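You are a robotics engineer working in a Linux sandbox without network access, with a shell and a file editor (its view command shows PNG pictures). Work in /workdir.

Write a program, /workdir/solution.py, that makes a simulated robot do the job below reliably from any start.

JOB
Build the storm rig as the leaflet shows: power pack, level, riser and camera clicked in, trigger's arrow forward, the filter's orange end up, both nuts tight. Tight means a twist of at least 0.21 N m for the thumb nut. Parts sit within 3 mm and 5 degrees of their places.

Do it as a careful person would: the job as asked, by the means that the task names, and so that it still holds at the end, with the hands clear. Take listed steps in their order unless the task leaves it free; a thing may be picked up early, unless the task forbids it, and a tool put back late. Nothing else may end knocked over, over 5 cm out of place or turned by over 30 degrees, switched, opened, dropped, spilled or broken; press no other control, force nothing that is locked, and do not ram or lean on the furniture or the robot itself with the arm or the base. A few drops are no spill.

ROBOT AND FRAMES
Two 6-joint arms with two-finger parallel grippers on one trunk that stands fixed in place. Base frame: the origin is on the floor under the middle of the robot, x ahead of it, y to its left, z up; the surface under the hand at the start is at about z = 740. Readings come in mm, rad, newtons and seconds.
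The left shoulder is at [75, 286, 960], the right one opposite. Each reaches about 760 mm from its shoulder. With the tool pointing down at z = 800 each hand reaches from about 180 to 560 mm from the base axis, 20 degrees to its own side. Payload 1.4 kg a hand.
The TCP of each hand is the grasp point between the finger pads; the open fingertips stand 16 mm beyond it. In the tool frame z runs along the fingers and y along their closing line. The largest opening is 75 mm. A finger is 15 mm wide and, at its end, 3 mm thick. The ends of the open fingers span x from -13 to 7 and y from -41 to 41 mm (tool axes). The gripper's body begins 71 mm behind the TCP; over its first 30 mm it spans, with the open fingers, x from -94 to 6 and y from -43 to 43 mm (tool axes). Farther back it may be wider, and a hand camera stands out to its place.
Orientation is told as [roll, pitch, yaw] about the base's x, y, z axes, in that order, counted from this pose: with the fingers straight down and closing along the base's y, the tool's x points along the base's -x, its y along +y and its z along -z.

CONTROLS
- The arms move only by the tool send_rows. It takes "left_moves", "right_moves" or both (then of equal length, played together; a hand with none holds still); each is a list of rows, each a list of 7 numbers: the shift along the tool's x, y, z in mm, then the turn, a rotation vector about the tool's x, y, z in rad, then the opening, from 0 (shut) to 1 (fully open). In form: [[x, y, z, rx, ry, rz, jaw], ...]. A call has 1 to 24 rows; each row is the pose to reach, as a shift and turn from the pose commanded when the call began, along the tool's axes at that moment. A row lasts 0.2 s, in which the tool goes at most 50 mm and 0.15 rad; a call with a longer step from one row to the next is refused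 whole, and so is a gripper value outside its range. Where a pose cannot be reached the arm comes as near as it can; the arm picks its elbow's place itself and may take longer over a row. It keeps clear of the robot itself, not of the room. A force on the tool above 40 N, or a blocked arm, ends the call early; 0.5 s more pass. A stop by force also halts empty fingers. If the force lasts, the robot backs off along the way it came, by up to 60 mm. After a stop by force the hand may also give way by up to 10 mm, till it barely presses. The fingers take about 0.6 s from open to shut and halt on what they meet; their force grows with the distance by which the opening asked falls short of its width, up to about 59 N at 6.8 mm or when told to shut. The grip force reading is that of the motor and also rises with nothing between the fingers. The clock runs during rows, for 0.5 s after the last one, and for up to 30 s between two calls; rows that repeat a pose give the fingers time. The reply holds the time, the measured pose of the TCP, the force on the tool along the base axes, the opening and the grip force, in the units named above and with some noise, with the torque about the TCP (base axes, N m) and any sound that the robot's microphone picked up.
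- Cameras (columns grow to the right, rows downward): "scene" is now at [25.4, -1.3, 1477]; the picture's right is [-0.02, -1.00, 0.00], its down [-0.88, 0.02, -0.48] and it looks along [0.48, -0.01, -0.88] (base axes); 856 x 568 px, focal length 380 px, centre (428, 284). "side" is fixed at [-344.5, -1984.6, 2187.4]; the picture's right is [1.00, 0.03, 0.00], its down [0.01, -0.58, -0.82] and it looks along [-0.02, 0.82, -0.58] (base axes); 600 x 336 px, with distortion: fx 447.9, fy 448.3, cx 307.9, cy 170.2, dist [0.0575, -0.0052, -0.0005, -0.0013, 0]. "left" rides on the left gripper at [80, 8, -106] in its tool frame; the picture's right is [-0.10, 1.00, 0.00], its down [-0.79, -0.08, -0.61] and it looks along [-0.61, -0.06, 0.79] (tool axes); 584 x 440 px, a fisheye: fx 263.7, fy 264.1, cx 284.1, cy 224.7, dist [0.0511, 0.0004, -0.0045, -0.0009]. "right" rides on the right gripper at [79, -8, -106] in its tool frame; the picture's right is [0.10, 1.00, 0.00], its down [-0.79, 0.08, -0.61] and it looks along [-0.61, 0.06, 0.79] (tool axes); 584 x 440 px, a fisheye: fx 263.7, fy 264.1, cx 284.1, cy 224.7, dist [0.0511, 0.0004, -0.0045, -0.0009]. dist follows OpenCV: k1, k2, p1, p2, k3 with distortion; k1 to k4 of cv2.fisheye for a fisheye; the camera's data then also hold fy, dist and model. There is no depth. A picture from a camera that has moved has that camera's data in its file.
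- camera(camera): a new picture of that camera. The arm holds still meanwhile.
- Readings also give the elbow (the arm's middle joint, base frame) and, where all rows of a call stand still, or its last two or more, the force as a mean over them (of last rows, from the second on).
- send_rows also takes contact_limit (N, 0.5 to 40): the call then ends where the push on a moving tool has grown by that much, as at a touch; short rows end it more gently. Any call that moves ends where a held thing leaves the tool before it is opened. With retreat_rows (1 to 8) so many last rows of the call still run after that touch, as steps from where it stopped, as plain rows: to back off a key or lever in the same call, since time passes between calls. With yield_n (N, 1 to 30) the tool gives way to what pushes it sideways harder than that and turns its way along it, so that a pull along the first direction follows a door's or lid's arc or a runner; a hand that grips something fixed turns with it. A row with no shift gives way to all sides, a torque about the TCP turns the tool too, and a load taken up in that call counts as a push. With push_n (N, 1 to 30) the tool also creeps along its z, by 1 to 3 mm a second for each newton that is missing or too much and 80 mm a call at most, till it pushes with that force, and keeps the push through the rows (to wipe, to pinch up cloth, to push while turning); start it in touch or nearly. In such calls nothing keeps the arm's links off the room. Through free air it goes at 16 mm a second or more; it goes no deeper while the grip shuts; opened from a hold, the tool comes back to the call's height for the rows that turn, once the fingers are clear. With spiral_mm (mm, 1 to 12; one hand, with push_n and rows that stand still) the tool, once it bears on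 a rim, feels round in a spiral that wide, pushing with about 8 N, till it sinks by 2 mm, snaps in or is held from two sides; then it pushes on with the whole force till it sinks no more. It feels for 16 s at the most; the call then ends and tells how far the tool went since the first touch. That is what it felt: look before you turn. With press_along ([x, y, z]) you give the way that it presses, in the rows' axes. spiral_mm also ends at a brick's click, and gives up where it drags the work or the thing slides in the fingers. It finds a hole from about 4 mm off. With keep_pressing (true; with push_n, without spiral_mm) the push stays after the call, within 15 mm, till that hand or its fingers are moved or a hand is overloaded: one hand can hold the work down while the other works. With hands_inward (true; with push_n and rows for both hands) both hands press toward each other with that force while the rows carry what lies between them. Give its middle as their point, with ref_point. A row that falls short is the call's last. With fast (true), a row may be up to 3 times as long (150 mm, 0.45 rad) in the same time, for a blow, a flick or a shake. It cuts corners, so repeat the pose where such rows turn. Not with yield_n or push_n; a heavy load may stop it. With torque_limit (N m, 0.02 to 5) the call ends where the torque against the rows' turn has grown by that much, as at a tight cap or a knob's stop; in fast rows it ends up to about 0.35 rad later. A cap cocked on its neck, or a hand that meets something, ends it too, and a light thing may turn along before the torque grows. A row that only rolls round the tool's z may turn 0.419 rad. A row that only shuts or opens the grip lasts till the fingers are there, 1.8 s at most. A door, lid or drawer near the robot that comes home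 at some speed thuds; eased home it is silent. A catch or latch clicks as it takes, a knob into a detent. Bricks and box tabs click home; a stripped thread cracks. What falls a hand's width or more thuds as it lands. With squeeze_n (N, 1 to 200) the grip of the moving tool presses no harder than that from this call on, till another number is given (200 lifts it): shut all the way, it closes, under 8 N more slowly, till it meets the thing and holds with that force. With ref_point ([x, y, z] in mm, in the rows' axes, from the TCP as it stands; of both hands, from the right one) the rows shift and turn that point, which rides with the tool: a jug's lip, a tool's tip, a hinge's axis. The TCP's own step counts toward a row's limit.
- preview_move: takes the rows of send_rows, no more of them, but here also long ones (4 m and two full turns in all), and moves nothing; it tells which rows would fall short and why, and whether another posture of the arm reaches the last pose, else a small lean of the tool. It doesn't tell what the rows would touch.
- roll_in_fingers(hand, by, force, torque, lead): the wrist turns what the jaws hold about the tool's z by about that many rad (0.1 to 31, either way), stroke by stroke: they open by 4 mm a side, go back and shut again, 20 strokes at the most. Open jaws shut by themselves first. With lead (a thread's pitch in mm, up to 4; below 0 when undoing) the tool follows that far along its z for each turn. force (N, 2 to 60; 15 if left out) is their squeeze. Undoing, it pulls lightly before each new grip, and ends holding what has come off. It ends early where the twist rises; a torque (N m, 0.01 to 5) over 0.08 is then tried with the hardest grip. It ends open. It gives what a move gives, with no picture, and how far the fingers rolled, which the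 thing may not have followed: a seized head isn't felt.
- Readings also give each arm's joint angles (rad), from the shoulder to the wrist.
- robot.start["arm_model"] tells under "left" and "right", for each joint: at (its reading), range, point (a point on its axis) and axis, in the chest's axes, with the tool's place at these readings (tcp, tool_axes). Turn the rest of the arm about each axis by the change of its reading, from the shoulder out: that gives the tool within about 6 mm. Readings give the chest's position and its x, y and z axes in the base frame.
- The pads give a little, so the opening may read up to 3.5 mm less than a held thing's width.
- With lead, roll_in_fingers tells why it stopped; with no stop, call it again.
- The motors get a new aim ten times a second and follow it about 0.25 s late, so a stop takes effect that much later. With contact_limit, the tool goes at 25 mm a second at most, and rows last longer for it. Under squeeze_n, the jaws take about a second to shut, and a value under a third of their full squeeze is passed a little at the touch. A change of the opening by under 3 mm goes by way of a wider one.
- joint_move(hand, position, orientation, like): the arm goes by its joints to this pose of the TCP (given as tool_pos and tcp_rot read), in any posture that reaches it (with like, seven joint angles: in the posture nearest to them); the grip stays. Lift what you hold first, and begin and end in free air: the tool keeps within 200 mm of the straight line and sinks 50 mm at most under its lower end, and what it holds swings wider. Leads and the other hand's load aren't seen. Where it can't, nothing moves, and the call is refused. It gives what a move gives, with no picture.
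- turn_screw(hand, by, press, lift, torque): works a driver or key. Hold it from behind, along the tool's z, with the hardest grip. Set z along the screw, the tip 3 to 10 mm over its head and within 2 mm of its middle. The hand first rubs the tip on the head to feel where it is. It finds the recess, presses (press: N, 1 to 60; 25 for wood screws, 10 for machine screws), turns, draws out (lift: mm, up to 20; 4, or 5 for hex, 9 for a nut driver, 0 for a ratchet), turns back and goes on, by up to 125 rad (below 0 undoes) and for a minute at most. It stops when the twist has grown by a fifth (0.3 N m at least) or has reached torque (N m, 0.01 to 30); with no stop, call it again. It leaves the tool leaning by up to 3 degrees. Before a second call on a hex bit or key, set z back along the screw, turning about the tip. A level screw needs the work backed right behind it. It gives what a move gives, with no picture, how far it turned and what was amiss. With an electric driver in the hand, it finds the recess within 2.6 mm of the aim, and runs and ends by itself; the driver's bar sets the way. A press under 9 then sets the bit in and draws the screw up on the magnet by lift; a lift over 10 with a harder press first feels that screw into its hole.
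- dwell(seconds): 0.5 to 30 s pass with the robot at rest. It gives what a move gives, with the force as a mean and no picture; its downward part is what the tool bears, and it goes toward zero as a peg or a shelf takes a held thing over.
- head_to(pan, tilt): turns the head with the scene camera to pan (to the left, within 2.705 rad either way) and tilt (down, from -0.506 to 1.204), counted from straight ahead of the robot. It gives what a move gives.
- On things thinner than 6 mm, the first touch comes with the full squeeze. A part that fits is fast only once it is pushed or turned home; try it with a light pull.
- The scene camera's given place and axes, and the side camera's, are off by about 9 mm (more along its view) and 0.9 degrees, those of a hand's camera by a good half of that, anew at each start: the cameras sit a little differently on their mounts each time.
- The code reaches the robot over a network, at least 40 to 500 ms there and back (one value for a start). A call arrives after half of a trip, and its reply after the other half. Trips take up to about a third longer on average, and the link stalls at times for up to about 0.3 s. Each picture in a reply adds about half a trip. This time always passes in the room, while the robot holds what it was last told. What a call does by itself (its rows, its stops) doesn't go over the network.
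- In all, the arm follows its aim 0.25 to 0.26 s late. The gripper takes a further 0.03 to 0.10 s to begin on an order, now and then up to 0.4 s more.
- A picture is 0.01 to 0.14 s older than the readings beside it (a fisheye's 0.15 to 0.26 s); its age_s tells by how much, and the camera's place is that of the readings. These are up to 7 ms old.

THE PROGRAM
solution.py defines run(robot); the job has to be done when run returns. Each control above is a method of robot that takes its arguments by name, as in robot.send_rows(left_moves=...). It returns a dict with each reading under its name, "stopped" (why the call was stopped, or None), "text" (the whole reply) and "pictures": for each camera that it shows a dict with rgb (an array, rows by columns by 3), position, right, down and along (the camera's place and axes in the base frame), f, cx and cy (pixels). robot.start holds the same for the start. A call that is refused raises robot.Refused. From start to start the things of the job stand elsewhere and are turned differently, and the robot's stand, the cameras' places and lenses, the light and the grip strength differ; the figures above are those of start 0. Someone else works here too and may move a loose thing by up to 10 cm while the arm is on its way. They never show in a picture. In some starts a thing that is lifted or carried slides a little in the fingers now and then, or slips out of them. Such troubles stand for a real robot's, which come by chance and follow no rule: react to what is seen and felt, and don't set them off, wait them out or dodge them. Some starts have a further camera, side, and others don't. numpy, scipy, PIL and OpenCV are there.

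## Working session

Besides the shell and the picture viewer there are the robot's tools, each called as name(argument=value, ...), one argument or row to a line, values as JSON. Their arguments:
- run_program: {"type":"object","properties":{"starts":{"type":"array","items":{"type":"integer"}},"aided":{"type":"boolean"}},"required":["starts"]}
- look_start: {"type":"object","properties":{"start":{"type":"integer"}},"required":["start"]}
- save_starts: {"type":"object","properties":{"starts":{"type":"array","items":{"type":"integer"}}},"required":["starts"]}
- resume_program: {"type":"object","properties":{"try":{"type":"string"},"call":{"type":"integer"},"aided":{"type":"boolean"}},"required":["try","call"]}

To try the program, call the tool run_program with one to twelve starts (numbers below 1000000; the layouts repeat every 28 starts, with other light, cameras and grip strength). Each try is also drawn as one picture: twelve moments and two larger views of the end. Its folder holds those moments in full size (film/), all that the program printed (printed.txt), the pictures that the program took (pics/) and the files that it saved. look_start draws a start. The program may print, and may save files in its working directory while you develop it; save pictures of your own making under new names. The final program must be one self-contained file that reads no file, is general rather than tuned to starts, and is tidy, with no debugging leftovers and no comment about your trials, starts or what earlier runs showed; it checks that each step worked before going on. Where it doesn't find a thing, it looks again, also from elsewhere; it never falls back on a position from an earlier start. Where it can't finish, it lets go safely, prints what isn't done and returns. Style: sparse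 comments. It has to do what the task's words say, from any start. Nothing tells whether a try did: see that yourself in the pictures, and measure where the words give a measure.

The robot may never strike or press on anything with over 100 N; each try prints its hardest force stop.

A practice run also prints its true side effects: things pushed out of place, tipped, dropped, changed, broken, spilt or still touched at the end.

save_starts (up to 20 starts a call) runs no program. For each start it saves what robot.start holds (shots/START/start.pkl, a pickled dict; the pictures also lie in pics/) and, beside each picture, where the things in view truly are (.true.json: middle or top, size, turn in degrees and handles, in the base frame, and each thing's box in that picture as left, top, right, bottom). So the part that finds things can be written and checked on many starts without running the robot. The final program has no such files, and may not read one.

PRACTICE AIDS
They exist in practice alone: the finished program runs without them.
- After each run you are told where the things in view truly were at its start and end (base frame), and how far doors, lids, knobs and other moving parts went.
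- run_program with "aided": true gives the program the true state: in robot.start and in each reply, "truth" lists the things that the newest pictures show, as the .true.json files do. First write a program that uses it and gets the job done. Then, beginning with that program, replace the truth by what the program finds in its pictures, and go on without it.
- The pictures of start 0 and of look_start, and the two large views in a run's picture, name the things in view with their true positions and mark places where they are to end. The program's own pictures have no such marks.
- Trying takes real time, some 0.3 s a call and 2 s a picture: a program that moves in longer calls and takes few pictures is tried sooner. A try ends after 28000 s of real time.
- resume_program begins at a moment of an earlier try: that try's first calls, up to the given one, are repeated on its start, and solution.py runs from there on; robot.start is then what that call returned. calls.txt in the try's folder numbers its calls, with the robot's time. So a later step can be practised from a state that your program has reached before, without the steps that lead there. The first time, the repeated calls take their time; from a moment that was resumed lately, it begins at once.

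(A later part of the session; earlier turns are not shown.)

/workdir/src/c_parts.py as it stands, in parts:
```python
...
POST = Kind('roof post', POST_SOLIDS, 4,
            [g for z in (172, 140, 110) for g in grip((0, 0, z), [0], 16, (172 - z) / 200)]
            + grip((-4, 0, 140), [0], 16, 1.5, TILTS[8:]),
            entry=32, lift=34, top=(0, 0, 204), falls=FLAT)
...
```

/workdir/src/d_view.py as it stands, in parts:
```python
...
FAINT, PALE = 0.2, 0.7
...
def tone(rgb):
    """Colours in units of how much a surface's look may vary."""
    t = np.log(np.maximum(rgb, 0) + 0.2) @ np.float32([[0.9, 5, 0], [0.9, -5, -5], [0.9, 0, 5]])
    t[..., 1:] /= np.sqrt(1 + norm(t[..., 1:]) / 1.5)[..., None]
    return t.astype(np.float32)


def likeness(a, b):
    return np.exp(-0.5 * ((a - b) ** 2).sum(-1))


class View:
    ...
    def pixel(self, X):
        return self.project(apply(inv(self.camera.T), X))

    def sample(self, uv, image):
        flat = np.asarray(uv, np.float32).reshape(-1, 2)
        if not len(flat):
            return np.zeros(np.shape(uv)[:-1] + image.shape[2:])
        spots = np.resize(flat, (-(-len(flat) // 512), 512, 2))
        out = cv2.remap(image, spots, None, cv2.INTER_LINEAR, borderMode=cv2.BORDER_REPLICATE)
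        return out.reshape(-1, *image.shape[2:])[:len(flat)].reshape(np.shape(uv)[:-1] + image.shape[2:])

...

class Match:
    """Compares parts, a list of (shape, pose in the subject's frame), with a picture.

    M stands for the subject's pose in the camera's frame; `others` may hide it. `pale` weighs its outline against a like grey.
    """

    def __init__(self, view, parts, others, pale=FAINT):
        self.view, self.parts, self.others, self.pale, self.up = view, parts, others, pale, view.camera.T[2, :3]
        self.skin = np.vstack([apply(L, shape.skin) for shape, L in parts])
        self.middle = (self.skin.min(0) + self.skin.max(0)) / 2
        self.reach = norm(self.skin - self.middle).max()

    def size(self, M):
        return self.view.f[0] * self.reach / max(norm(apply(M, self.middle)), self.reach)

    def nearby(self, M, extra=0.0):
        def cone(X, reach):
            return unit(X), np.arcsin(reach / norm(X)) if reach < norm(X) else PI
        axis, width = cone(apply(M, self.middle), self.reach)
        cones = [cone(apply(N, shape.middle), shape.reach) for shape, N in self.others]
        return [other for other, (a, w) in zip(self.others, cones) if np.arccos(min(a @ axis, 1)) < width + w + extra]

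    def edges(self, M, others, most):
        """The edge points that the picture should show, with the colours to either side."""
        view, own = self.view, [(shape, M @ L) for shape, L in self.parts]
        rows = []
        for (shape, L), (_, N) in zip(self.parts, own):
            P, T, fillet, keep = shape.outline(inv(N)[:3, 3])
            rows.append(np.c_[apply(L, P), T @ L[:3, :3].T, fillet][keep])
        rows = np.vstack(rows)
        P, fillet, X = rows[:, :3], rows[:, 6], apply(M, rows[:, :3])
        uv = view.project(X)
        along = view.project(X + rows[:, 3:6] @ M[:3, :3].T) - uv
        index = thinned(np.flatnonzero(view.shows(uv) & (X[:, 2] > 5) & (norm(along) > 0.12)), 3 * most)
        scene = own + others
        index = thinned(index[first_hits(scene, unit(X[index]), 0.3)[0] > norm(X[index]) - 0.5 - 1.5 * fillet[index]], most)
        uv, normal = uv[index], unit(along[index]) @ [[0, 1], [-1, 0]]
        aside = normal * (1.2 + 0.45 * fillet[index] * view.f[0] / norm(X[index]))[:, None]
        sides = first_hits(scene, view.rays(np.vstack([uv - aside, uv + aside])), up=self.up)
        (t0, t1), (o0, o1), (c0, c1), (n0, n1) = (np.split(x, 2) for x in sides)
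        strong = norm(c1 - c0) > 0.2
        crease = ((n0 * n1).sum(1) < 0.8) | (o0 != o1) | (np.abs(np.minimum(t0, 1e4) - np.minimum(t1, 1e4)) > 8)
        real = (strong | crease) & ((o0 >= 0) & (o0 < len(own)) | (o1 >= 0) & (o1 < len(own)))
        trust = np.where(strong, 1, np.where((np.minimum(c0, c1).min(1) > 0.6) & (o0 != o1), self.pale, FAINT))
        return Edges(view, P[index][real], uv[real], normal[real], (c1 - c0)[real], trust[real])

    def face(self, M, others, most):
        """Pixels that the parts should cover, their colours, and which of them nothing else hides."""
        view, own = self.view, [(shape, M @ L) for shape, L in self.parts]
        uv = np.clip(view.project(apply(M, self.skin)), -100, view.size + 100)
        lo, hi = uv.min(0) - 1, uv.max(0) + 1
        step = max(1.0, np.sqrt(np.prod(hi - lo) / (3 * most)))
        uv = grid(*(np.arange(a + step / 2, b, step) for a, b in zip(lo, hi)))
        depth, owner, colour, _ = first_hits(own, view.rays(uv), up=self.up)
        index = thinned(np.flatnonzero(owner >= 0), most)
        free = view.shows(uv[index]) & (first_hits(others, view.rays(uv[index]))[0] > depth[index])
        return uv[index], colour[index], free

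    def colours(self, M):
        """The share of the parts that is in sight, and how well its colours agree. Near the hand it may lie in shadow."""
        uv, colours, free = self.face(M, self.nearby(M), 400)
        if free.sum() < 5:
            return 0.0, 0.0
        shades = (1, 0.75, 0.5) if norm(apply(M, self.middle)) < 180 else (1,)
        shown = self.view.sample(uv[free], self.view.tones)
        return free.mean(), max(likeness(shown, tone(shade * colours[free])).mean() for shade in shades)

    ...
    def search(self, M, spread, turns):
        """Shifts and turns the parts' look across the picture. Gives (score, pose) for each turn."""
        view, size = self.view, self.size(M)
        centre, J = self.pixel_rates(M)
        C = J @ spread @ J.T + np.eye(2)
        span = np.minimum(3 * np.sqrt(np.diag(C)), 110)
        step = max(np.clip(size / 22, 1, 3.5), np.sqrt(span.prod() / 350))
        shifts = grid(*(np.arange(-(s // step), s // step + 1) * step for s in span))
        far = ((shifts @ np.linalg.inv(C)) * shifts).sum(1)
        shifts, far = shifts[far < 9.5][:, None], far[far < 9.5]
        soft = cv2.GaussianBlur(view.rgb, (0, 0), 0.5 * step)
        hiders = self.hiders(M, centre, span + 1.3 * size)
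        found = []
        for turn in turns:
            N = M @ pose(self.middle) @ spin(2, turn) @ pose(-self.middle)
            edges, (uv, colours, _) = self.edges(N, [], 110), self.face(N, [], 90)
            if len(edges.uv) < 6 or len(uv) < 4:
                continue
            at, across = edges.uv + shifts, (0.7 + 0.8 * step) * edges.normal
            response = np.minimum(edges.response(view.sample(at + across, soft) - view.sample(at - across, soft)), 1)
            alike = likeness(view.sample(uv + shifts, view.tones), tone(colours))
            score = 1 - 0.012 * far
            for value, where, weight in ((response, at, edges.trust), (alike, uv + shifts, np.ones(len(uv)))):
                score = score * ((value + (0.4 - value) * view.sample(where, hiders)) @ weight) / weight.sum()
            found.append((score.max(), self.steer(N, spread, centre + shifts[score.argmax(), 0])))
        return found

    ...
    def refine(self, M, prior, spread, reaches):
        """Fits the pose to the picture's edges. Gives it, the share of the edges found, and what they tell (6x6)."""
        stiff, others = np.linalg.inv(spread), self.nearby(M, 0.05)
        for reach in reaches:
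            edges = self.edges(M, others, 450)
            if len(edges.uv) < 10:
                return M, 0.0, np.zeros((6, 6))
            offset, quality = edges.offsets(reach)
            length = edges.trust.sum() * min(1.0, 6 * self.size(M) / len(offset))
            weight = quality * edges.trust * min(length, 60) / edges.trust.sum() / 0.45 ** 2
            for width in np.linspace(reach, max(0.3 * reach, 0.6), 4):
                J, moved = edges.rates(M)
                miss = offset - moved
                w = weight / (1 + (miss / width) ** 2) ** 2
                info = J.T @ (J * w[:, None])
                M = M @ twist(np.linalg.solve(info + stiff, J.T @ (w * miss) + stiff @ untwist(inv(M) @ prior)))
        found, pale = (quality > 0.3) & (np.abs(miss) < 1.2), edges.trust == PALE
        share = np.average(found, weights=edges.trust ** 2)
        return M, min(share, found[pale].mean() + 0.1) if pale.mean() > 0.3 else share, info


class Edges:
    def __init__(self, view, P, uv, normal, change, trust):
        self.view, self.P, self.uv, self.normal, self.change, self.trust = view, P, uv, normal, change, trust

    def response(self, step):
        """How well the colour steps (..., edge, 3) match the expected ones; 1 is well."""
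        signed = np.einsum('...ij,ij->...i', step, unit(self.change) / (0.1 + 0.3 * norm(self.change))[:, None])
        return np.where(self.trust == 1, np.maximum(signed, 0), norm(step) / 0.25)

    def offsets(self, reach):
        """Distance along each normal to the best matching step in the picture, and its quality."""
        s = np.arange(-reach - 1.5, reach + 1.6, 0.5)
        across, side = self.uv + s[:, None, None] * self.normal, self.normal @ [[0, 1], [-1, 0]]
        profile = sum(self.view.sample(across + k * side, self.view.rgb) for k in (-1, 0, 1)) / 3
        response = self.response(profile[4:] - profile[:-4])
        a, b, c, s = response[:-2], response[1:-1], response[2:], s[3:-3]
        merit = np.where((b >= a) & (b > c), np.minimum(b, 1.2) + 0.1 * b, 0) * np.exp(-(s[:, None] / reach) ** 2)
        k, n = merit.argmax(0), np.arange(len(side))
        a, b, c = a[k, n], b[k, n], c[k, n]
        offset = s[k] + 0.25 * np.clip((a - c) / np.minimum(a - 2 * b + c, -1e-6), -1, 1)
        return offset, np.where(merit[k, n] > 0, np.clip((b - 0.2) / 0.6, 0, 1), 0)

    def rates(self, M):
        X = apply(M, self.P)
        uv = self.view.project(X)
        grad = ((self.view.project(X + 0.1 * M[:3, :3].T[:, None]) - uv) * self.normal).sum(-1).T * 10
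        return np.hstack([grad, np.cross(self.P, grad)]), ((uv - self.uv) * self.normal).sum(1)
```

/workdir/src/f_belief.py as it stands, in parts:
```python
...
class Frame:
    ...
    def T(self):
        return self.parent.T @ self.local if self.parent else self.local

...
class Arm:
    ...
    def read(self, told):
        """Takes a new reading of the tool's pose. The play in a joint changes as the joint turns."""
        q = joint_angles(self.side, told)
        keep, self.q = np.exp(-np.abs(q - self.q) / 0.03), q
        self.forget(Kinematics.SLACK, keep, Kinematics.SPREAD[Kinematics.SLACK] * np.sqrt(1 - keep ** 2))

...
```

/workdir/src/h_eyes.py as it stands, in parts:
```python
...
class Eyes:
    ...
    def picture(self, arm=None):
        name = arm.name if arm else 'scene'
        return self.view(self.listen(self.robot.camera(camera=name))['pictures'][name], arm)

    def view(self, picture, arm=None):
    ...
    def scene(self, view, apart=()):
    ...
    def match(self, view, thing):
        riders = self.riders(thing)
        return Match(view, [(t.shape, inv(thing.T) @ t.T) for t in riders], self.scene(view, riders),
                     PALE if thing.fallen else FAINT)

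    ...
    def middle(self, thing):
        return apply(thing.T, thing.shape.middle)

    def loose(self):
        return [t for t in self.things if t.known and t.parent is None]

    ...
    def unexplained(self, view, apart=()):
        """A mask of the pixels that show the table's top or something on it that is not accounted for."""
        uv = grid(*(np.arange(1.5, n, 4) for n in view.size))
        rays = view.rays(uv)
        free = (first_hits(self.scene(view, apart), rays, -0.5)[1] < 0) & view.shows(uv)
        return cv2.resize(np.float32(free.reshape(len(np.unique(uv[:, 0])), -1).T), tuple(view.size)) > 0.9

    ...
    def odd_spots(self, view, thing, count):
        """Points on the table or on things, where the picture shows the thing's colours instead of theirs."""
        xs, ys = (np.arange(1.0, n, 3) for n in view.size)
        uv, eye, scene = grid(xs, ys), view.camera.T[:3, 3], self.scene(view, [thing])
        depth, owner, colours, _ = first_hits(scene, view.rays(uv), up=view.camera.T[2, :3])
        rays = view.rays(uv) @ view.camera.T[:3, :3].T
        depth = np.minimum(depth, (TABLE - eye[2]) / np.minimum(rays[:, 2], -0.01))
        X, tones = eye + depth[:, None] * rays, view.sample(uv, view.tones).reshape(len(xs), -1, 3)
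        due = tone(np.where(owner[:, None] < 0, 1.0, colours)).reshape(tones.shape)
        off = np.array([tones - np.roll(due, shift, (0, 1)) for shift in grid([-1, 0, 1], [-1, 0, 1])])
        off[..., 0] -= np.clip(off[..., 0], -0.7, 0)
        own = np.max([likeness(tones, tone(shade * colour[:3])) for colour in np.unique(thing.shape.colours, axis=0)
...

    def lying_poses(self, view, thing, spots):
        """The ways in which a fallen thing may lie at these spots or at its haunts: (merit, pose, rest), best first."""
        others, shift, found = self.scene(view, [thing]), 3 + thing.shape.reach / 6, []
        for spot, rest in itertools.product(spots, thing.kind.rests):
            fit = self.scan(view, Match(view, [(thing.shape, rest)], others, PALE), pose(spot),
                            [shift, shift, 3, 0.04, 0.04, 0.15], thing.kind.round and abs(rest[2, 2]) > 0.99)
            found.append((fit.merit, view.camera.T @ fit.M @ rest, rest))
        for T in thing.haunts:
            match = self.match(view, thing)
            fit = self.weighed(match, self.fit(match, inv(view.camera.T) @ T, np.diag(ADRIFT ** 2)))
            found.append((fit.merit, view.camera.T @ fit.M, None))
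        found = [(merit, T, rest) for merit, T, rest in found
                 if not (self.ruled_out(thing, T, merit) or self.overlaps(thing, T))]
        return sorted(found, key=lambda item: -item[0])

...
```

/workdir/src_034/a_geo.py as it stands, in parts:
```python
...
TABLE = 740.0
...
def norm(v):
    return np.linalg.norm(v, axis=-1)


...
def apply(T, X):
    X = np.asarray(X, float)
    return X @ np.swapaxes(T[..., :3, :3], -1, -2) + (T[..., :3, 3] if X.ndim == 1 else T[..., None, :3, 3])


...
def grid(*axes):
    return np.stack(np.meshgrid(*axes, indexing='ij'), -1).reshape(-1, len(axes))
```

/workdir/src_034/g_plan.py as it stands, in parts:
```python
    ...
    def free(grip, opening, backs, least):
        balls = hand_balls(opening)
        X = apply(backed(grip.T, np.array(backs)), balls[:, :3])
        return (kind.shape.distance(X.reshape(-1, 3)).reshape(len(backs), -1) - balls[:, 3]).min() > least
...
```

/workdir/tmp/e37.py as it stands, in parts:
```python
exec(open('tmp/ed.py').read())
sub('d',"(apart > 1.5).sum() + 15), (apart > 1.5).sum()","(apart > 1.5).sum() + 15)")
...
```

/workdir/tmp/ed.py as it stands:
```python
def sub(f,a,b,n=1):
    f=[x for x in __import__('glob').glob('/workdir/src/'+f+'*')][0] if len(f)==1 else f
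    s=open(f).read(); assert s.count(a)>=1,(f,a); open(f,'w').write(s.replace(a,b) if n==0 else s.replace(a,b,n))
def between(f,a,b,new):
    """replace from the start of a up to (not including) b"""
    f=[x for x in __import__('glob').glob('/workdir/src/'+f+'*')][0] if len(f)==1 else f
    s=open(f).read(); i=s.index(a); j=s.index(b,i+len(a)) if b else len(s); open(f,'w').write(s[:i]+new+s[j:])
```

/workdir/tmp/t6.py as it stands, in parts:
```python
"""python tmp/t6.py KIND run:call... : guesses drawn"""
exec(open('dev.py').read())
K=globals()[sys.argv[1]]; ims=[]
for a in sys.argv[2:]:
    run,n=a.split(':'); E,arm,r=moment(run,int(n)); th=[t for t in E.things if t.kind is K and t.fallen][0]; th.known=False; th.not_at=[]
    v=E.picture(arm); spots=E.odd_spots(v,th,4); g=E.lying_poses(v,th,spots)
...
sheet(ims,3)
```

View /workdir/tmp/m.png

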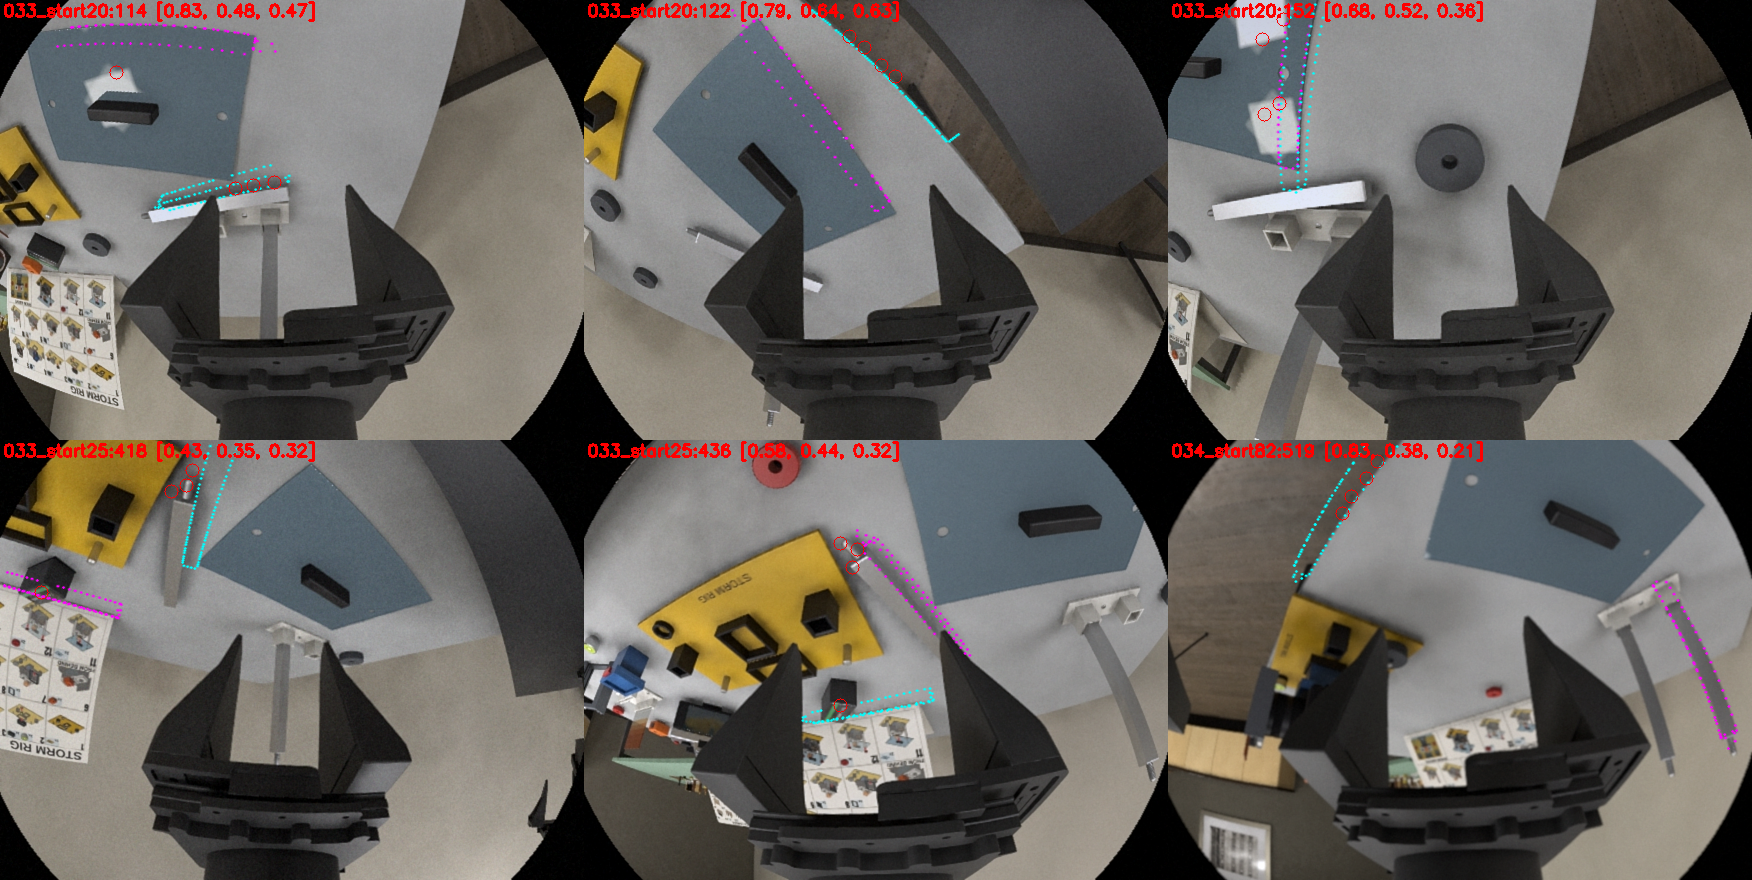

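```bash
cd /workdir && cat > tmp/e38.py <<'EOF'
exec(open('tmp/ed.py').read())
between('d','class Match:','    def size(self, M):','''class Match:
    """Compares parts, a list of (shape, pose in the subject's frame), with a picture.

    M stands for the subject's pose in the camera's frame; `others` may hide it.
    A `stray` subject may lie anywhere: its whole outline has to show, and bright metal may mirror anything.
    """

    def __init__(self, view, parts, others, stray=False):
        self.view, self.parts, self.others, self.stray, self.up = view, parts, others, stray, view.camera.T[2, :3]
        self.skin = np.vstack([apply(L, shape.skin) for shape, L in parts])
        self.middle = (self.skin.min(0) + self.skin.max(0)) / 2
        self.reach = norm(self.skin - self.middle).max()

    def glossy(self, colours):
        return self.stray & (colours.min(-1) > 0.65)

    def alike(self, uv, colours):
        off = self.view.sample(uv, self.view.tones) - tone(colours)
        off[..., 0] -= self.glossy(colours) * np.clip(off[..., 0], 0, 1.5)
        return likeness(off, 0)

''')
between('d','        real = (strong | crease)','    def face(','''        in0, in1 = ((o >= 0) & (o < len(own)) for o in (o0, o1))
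        real, outward = (strong | crease) & (in0 | in1), normal * (1.0 * in0 - in1)[:, None]
        trust = np.where((in0 != in1) & self.glossy(np.where(in0[:, None], c0, c1)), PALE, np.where(strong, 1, FAINT))
        return Edges(view, *(values[real] for values in (P[index], uv, normal, outward, c1 - c0, trust)))

''')
sub('d',"""        shown = self.view.sample(uv[free], self.view.tones)
        return free.mean(), max(likeness(shown, tone(shade * colours[free])).mean() for shade in shades)""",
"""        return free.mean(), max(self.alike(uv[free], shade * colours[free]).mean() for shade in shades)""")
sub('d',"alike = likeness(view.sample(uv + shifts, view.tones), tone(colours))","alike = self.alike(uv + shifts, colours)")
between('d',"        found, pale = (quality > 0.3)","class Edges:",'''        found, pale, weight = (quality > 0.3) & (np.abs(miss) < 1.2), edges.trust == PALE, edges.trust ** 2
        share = np.average(found, weights=weight)
        lopsided = self.stray * norm(((found - share) * weight) @ edges.outward) / weight.sum()
        if pale.mean() > 0.3:
            share = min(share, found[pale].mean() + 0.1)
        return M, share * (1 - 1.5 * lopsided), info


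''')
sub('d',"""    def __init__(self, view, P, uv, normal, change, trust):
        self.view, self.P, self.uv, self.normal, self.change, self.trust = view, P, uv, normal, change, trust
""","""    def __init__(self, view, P, uv, normal, outward, change, trust):
        self.view, self.P, self.uv, self.normal = view, P, uv, normal
        self.outward, self.change, self.trust = outward, change, trust
""")
sub('h',"""self.scene(view, riders),
                     PALE if thing.fallen else FAINT)""","self.scene(view, riders), thing.fallen)")
sub('h',"Match(view, [(thing.shape, rest)], others, PALE)","Match(view, [(thing.shape, rest)], others, True)")
sub('h','''    def lying_poses(''','''    def strips(self, view, thing, count):
        """Points on the table about which two edges run side by side, as along a lying post."""
        centre = np.r_[self.middle(thing)[:2], TABLE + 10]
        X = centre + grid(*[np.arange(-160, 161) * 2.5] * 2, [0])
        uv, flat = view.pixel(X), [t for t in self.loose() if t.shape.hi[2] < 45]
        fair = view.sample(uv, np.float32(self.unexplained(view, [thing, *flat])))
        fair *= ((X[:, :2] > self.table[0] + 8) & (X[:, :2] < self.table[1] - 8)).all(1)
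        top = np.float32(np.c_[view.sample(uv, view.tones)[:, 0], fair]).reshape(321, 321, 2)
        sign = np.zeros((321, 321), np.float32)
        for angle in range(0, 180, 3):
            turn = cv2.getRotationMatrix2D((160, 160), angle, 1)
            light, fair = cv2.split(cv2.warpAffine(top, turn, (321, 321)))
            edge = np.minimum(np.abs(np.gradient(light, axis=0)), 0.15) * cv2.erode(fair, np.ones((3, 1)))
            edge = cv2.dilate(cv2.blur(edge, (75, 1)), np.ones((3, 1)))
            both = np.minimum(np.roll(edge, 4, 0), np.roll(edge, -4, 0))
            sign = np.maximum(sign, cv2.warpAffine(both, cv2.invertAffineTransform(turn), (321, 321)))
        spots, sign = [], sign.ravel()
        while len(spots) < count and sign.max() > 0.03:
            spots.append(X[sign.argmax()])
            sign[norm(X - spots[-1]) < 45] = 0
        return spots

    def lying_poses(''')
sub('h',"""        xs, ys = (np.arange(1.0, n, 3) for n in view.size)
""","""        if thing.kind is POST:
            return self.strips(view, thing, count)
        xs, ys = (np.arange(1.0, n, 3) for n in view.size)
""")
EOF
python tmp/e38.py; python tmp/t6.py POST 033_start20:114 033_start20:122 033_start20:152 033_start25:418 033_start25:436 034_start82:519;  R=$(cd runs; ls -d 033_* 034_start82 029_start12 026_*); (python tmp/t5.py POST $R > tmp/o1.txt 2>&1 &  python tmp/t5.py LEVEL $R > tmp/o2.txt 2>&1; wait); cat tmp/o1.txt tmp/o2.txt
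```

```text
033_start20:114 [([505.0, 420.0, 847.0], 0, -90.0), ([476.0, 343.0, 751.0], 90, 9.0)]
033_start20:122 [([505.0, 420.0, 847.0], 0, -90.0), ([476.0, 343.0, 751.0], 90, 9.0)]
033_start20:152 [([505.0, 420.0, 847.0], 0, -90.0), ([476.0, 343.0, 751.0], 90, 9.0)]
033_start25:418 [([388.0, 47.0, 748.0], 90, -69.0), ([455.0, 250.0, 847.0], 0, -90.0)]
033_start25:436 [([388.0, 47.0, 748.0], 90, -69.0), ([455.0, 250.0, 847.0], 0, -90.0)]
034_start82:519 [([605.0, 269.0, 847.0], 0, -90.0), ([605.0, 200.0, 847.0], 0, -90.0)]
033_start20 112:0.00/0.61 114:0.00/0.36 118:0.00/0.66 122:0.00/0.30 130:0.00/0.25 132:0.00/0.33 146:0.85/0.84 148:0.00/0.31 150:0.00/0.14 152:0.94/0.79 154:0.00/0.59 161:0.70/0.61 166:0.58/0.52 205:0.00/0.31
033_start25 403:0.00/0.43 407:0.37/0.65 409:0.00/0.29 411:0.57/0.72 416:0.44/0.60 418:0.80/0.64 420:0.00/0.71 422:0.63/0.41 429:0.32/0.41 434:0.81/0.34 436:0.00/0.39
034_start82 475:0.70/0.27 477:0.00/0.69 479:0.00/0.37 482:0.57/0.50 484:0.62/0.27 486:0.00/0.37 488:0.82/0.26 490:0.65/0.34 494:0.00/0.24 501:0.00/0.14 503:0.72/0.24 509:0.00/0.30 511:0.78/0.70 519:0.82/0.36
029_start12 109:0.64/0.29 111:0.00/0.61 113:0.82/0.41 118:0.91/0.26 124:0.51/0.37 126:0.73/0.52 128:0.72/0.48 130:0.76/0.30 132:0.65/0.15 141:0.63/0.31 146:0.79/0.29 148:0.00/0.51 150:0.00/0.45 156:0.00/0.52
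033_start14 74:0.69/0.28 79:0.79/0.25 81:0.67/0.75 86:0.63/0.63 89:0.55/0.80 101:0.37/0.27 107:0.55/0.32 112:0.65/0.26 114:0.49/0.51 119:0.47/0.56 125:0.80/0.39 129:0.80/0.00 134:0.68/0.45 139:0.55/0.31
033_start21 193:0.96/0.52 198:0.49/0.28 200:0.74/0.19 202:0.58/0.46 204:0.73/0.27 214:0.61/0.37 216:0.60/0.47
033_start22 287:0.00/0.44 289:0.66/0.30 293:0.00/0.53 297:0.00/0.23 303:0.00/0.43 309:0.00/0.00 315:0.88/0.31 318:0.76/0.31 321:0.00/0.34 323:0.76/0.45 325:0.56/0.14 327:0.51/0.64 329:0.68/0.43 332:0.72/0.41
```

View /workdir/tmp/m.png

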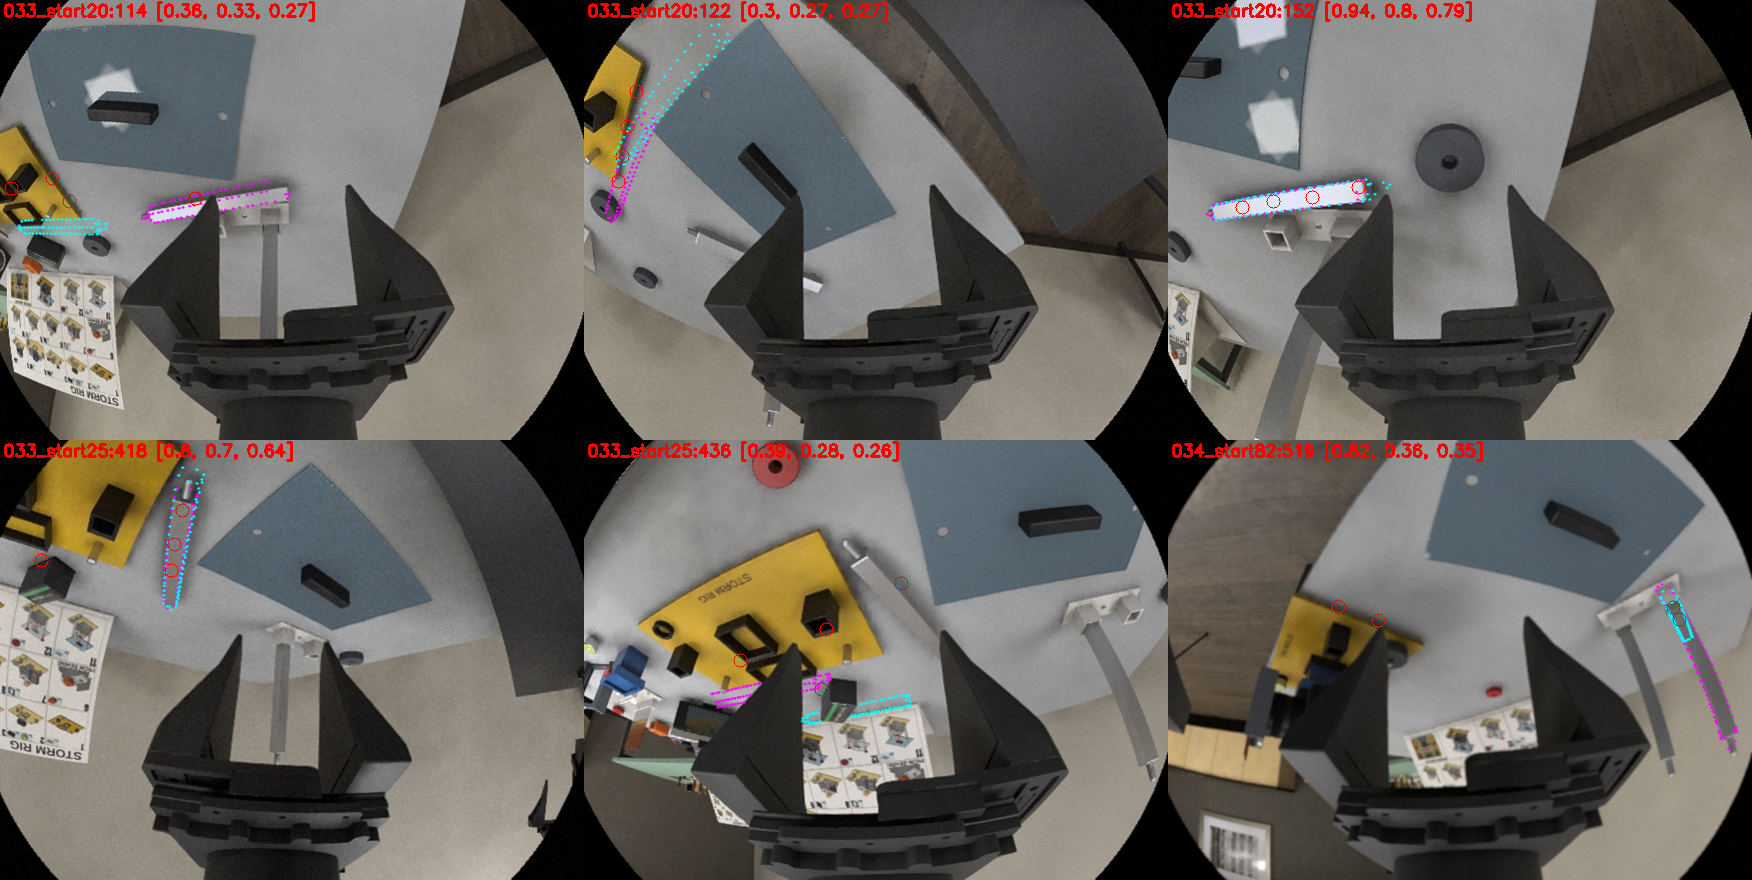

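```bash
cd /workdir && wc -l src/*.py
```

```text
   119 src/a_geo.py
   201 src/b_shape.py
   168 src/c_parts.py
   304 src/d_view.py
   119 src/e_arm.py
   142 src/f_belief.py
   552 src/g_plan.py
   422 src/h_eyes.py
   135 src/i_hands.py
   401 src/j_skills.py
   403 src/k_job.py
  2966 total
```

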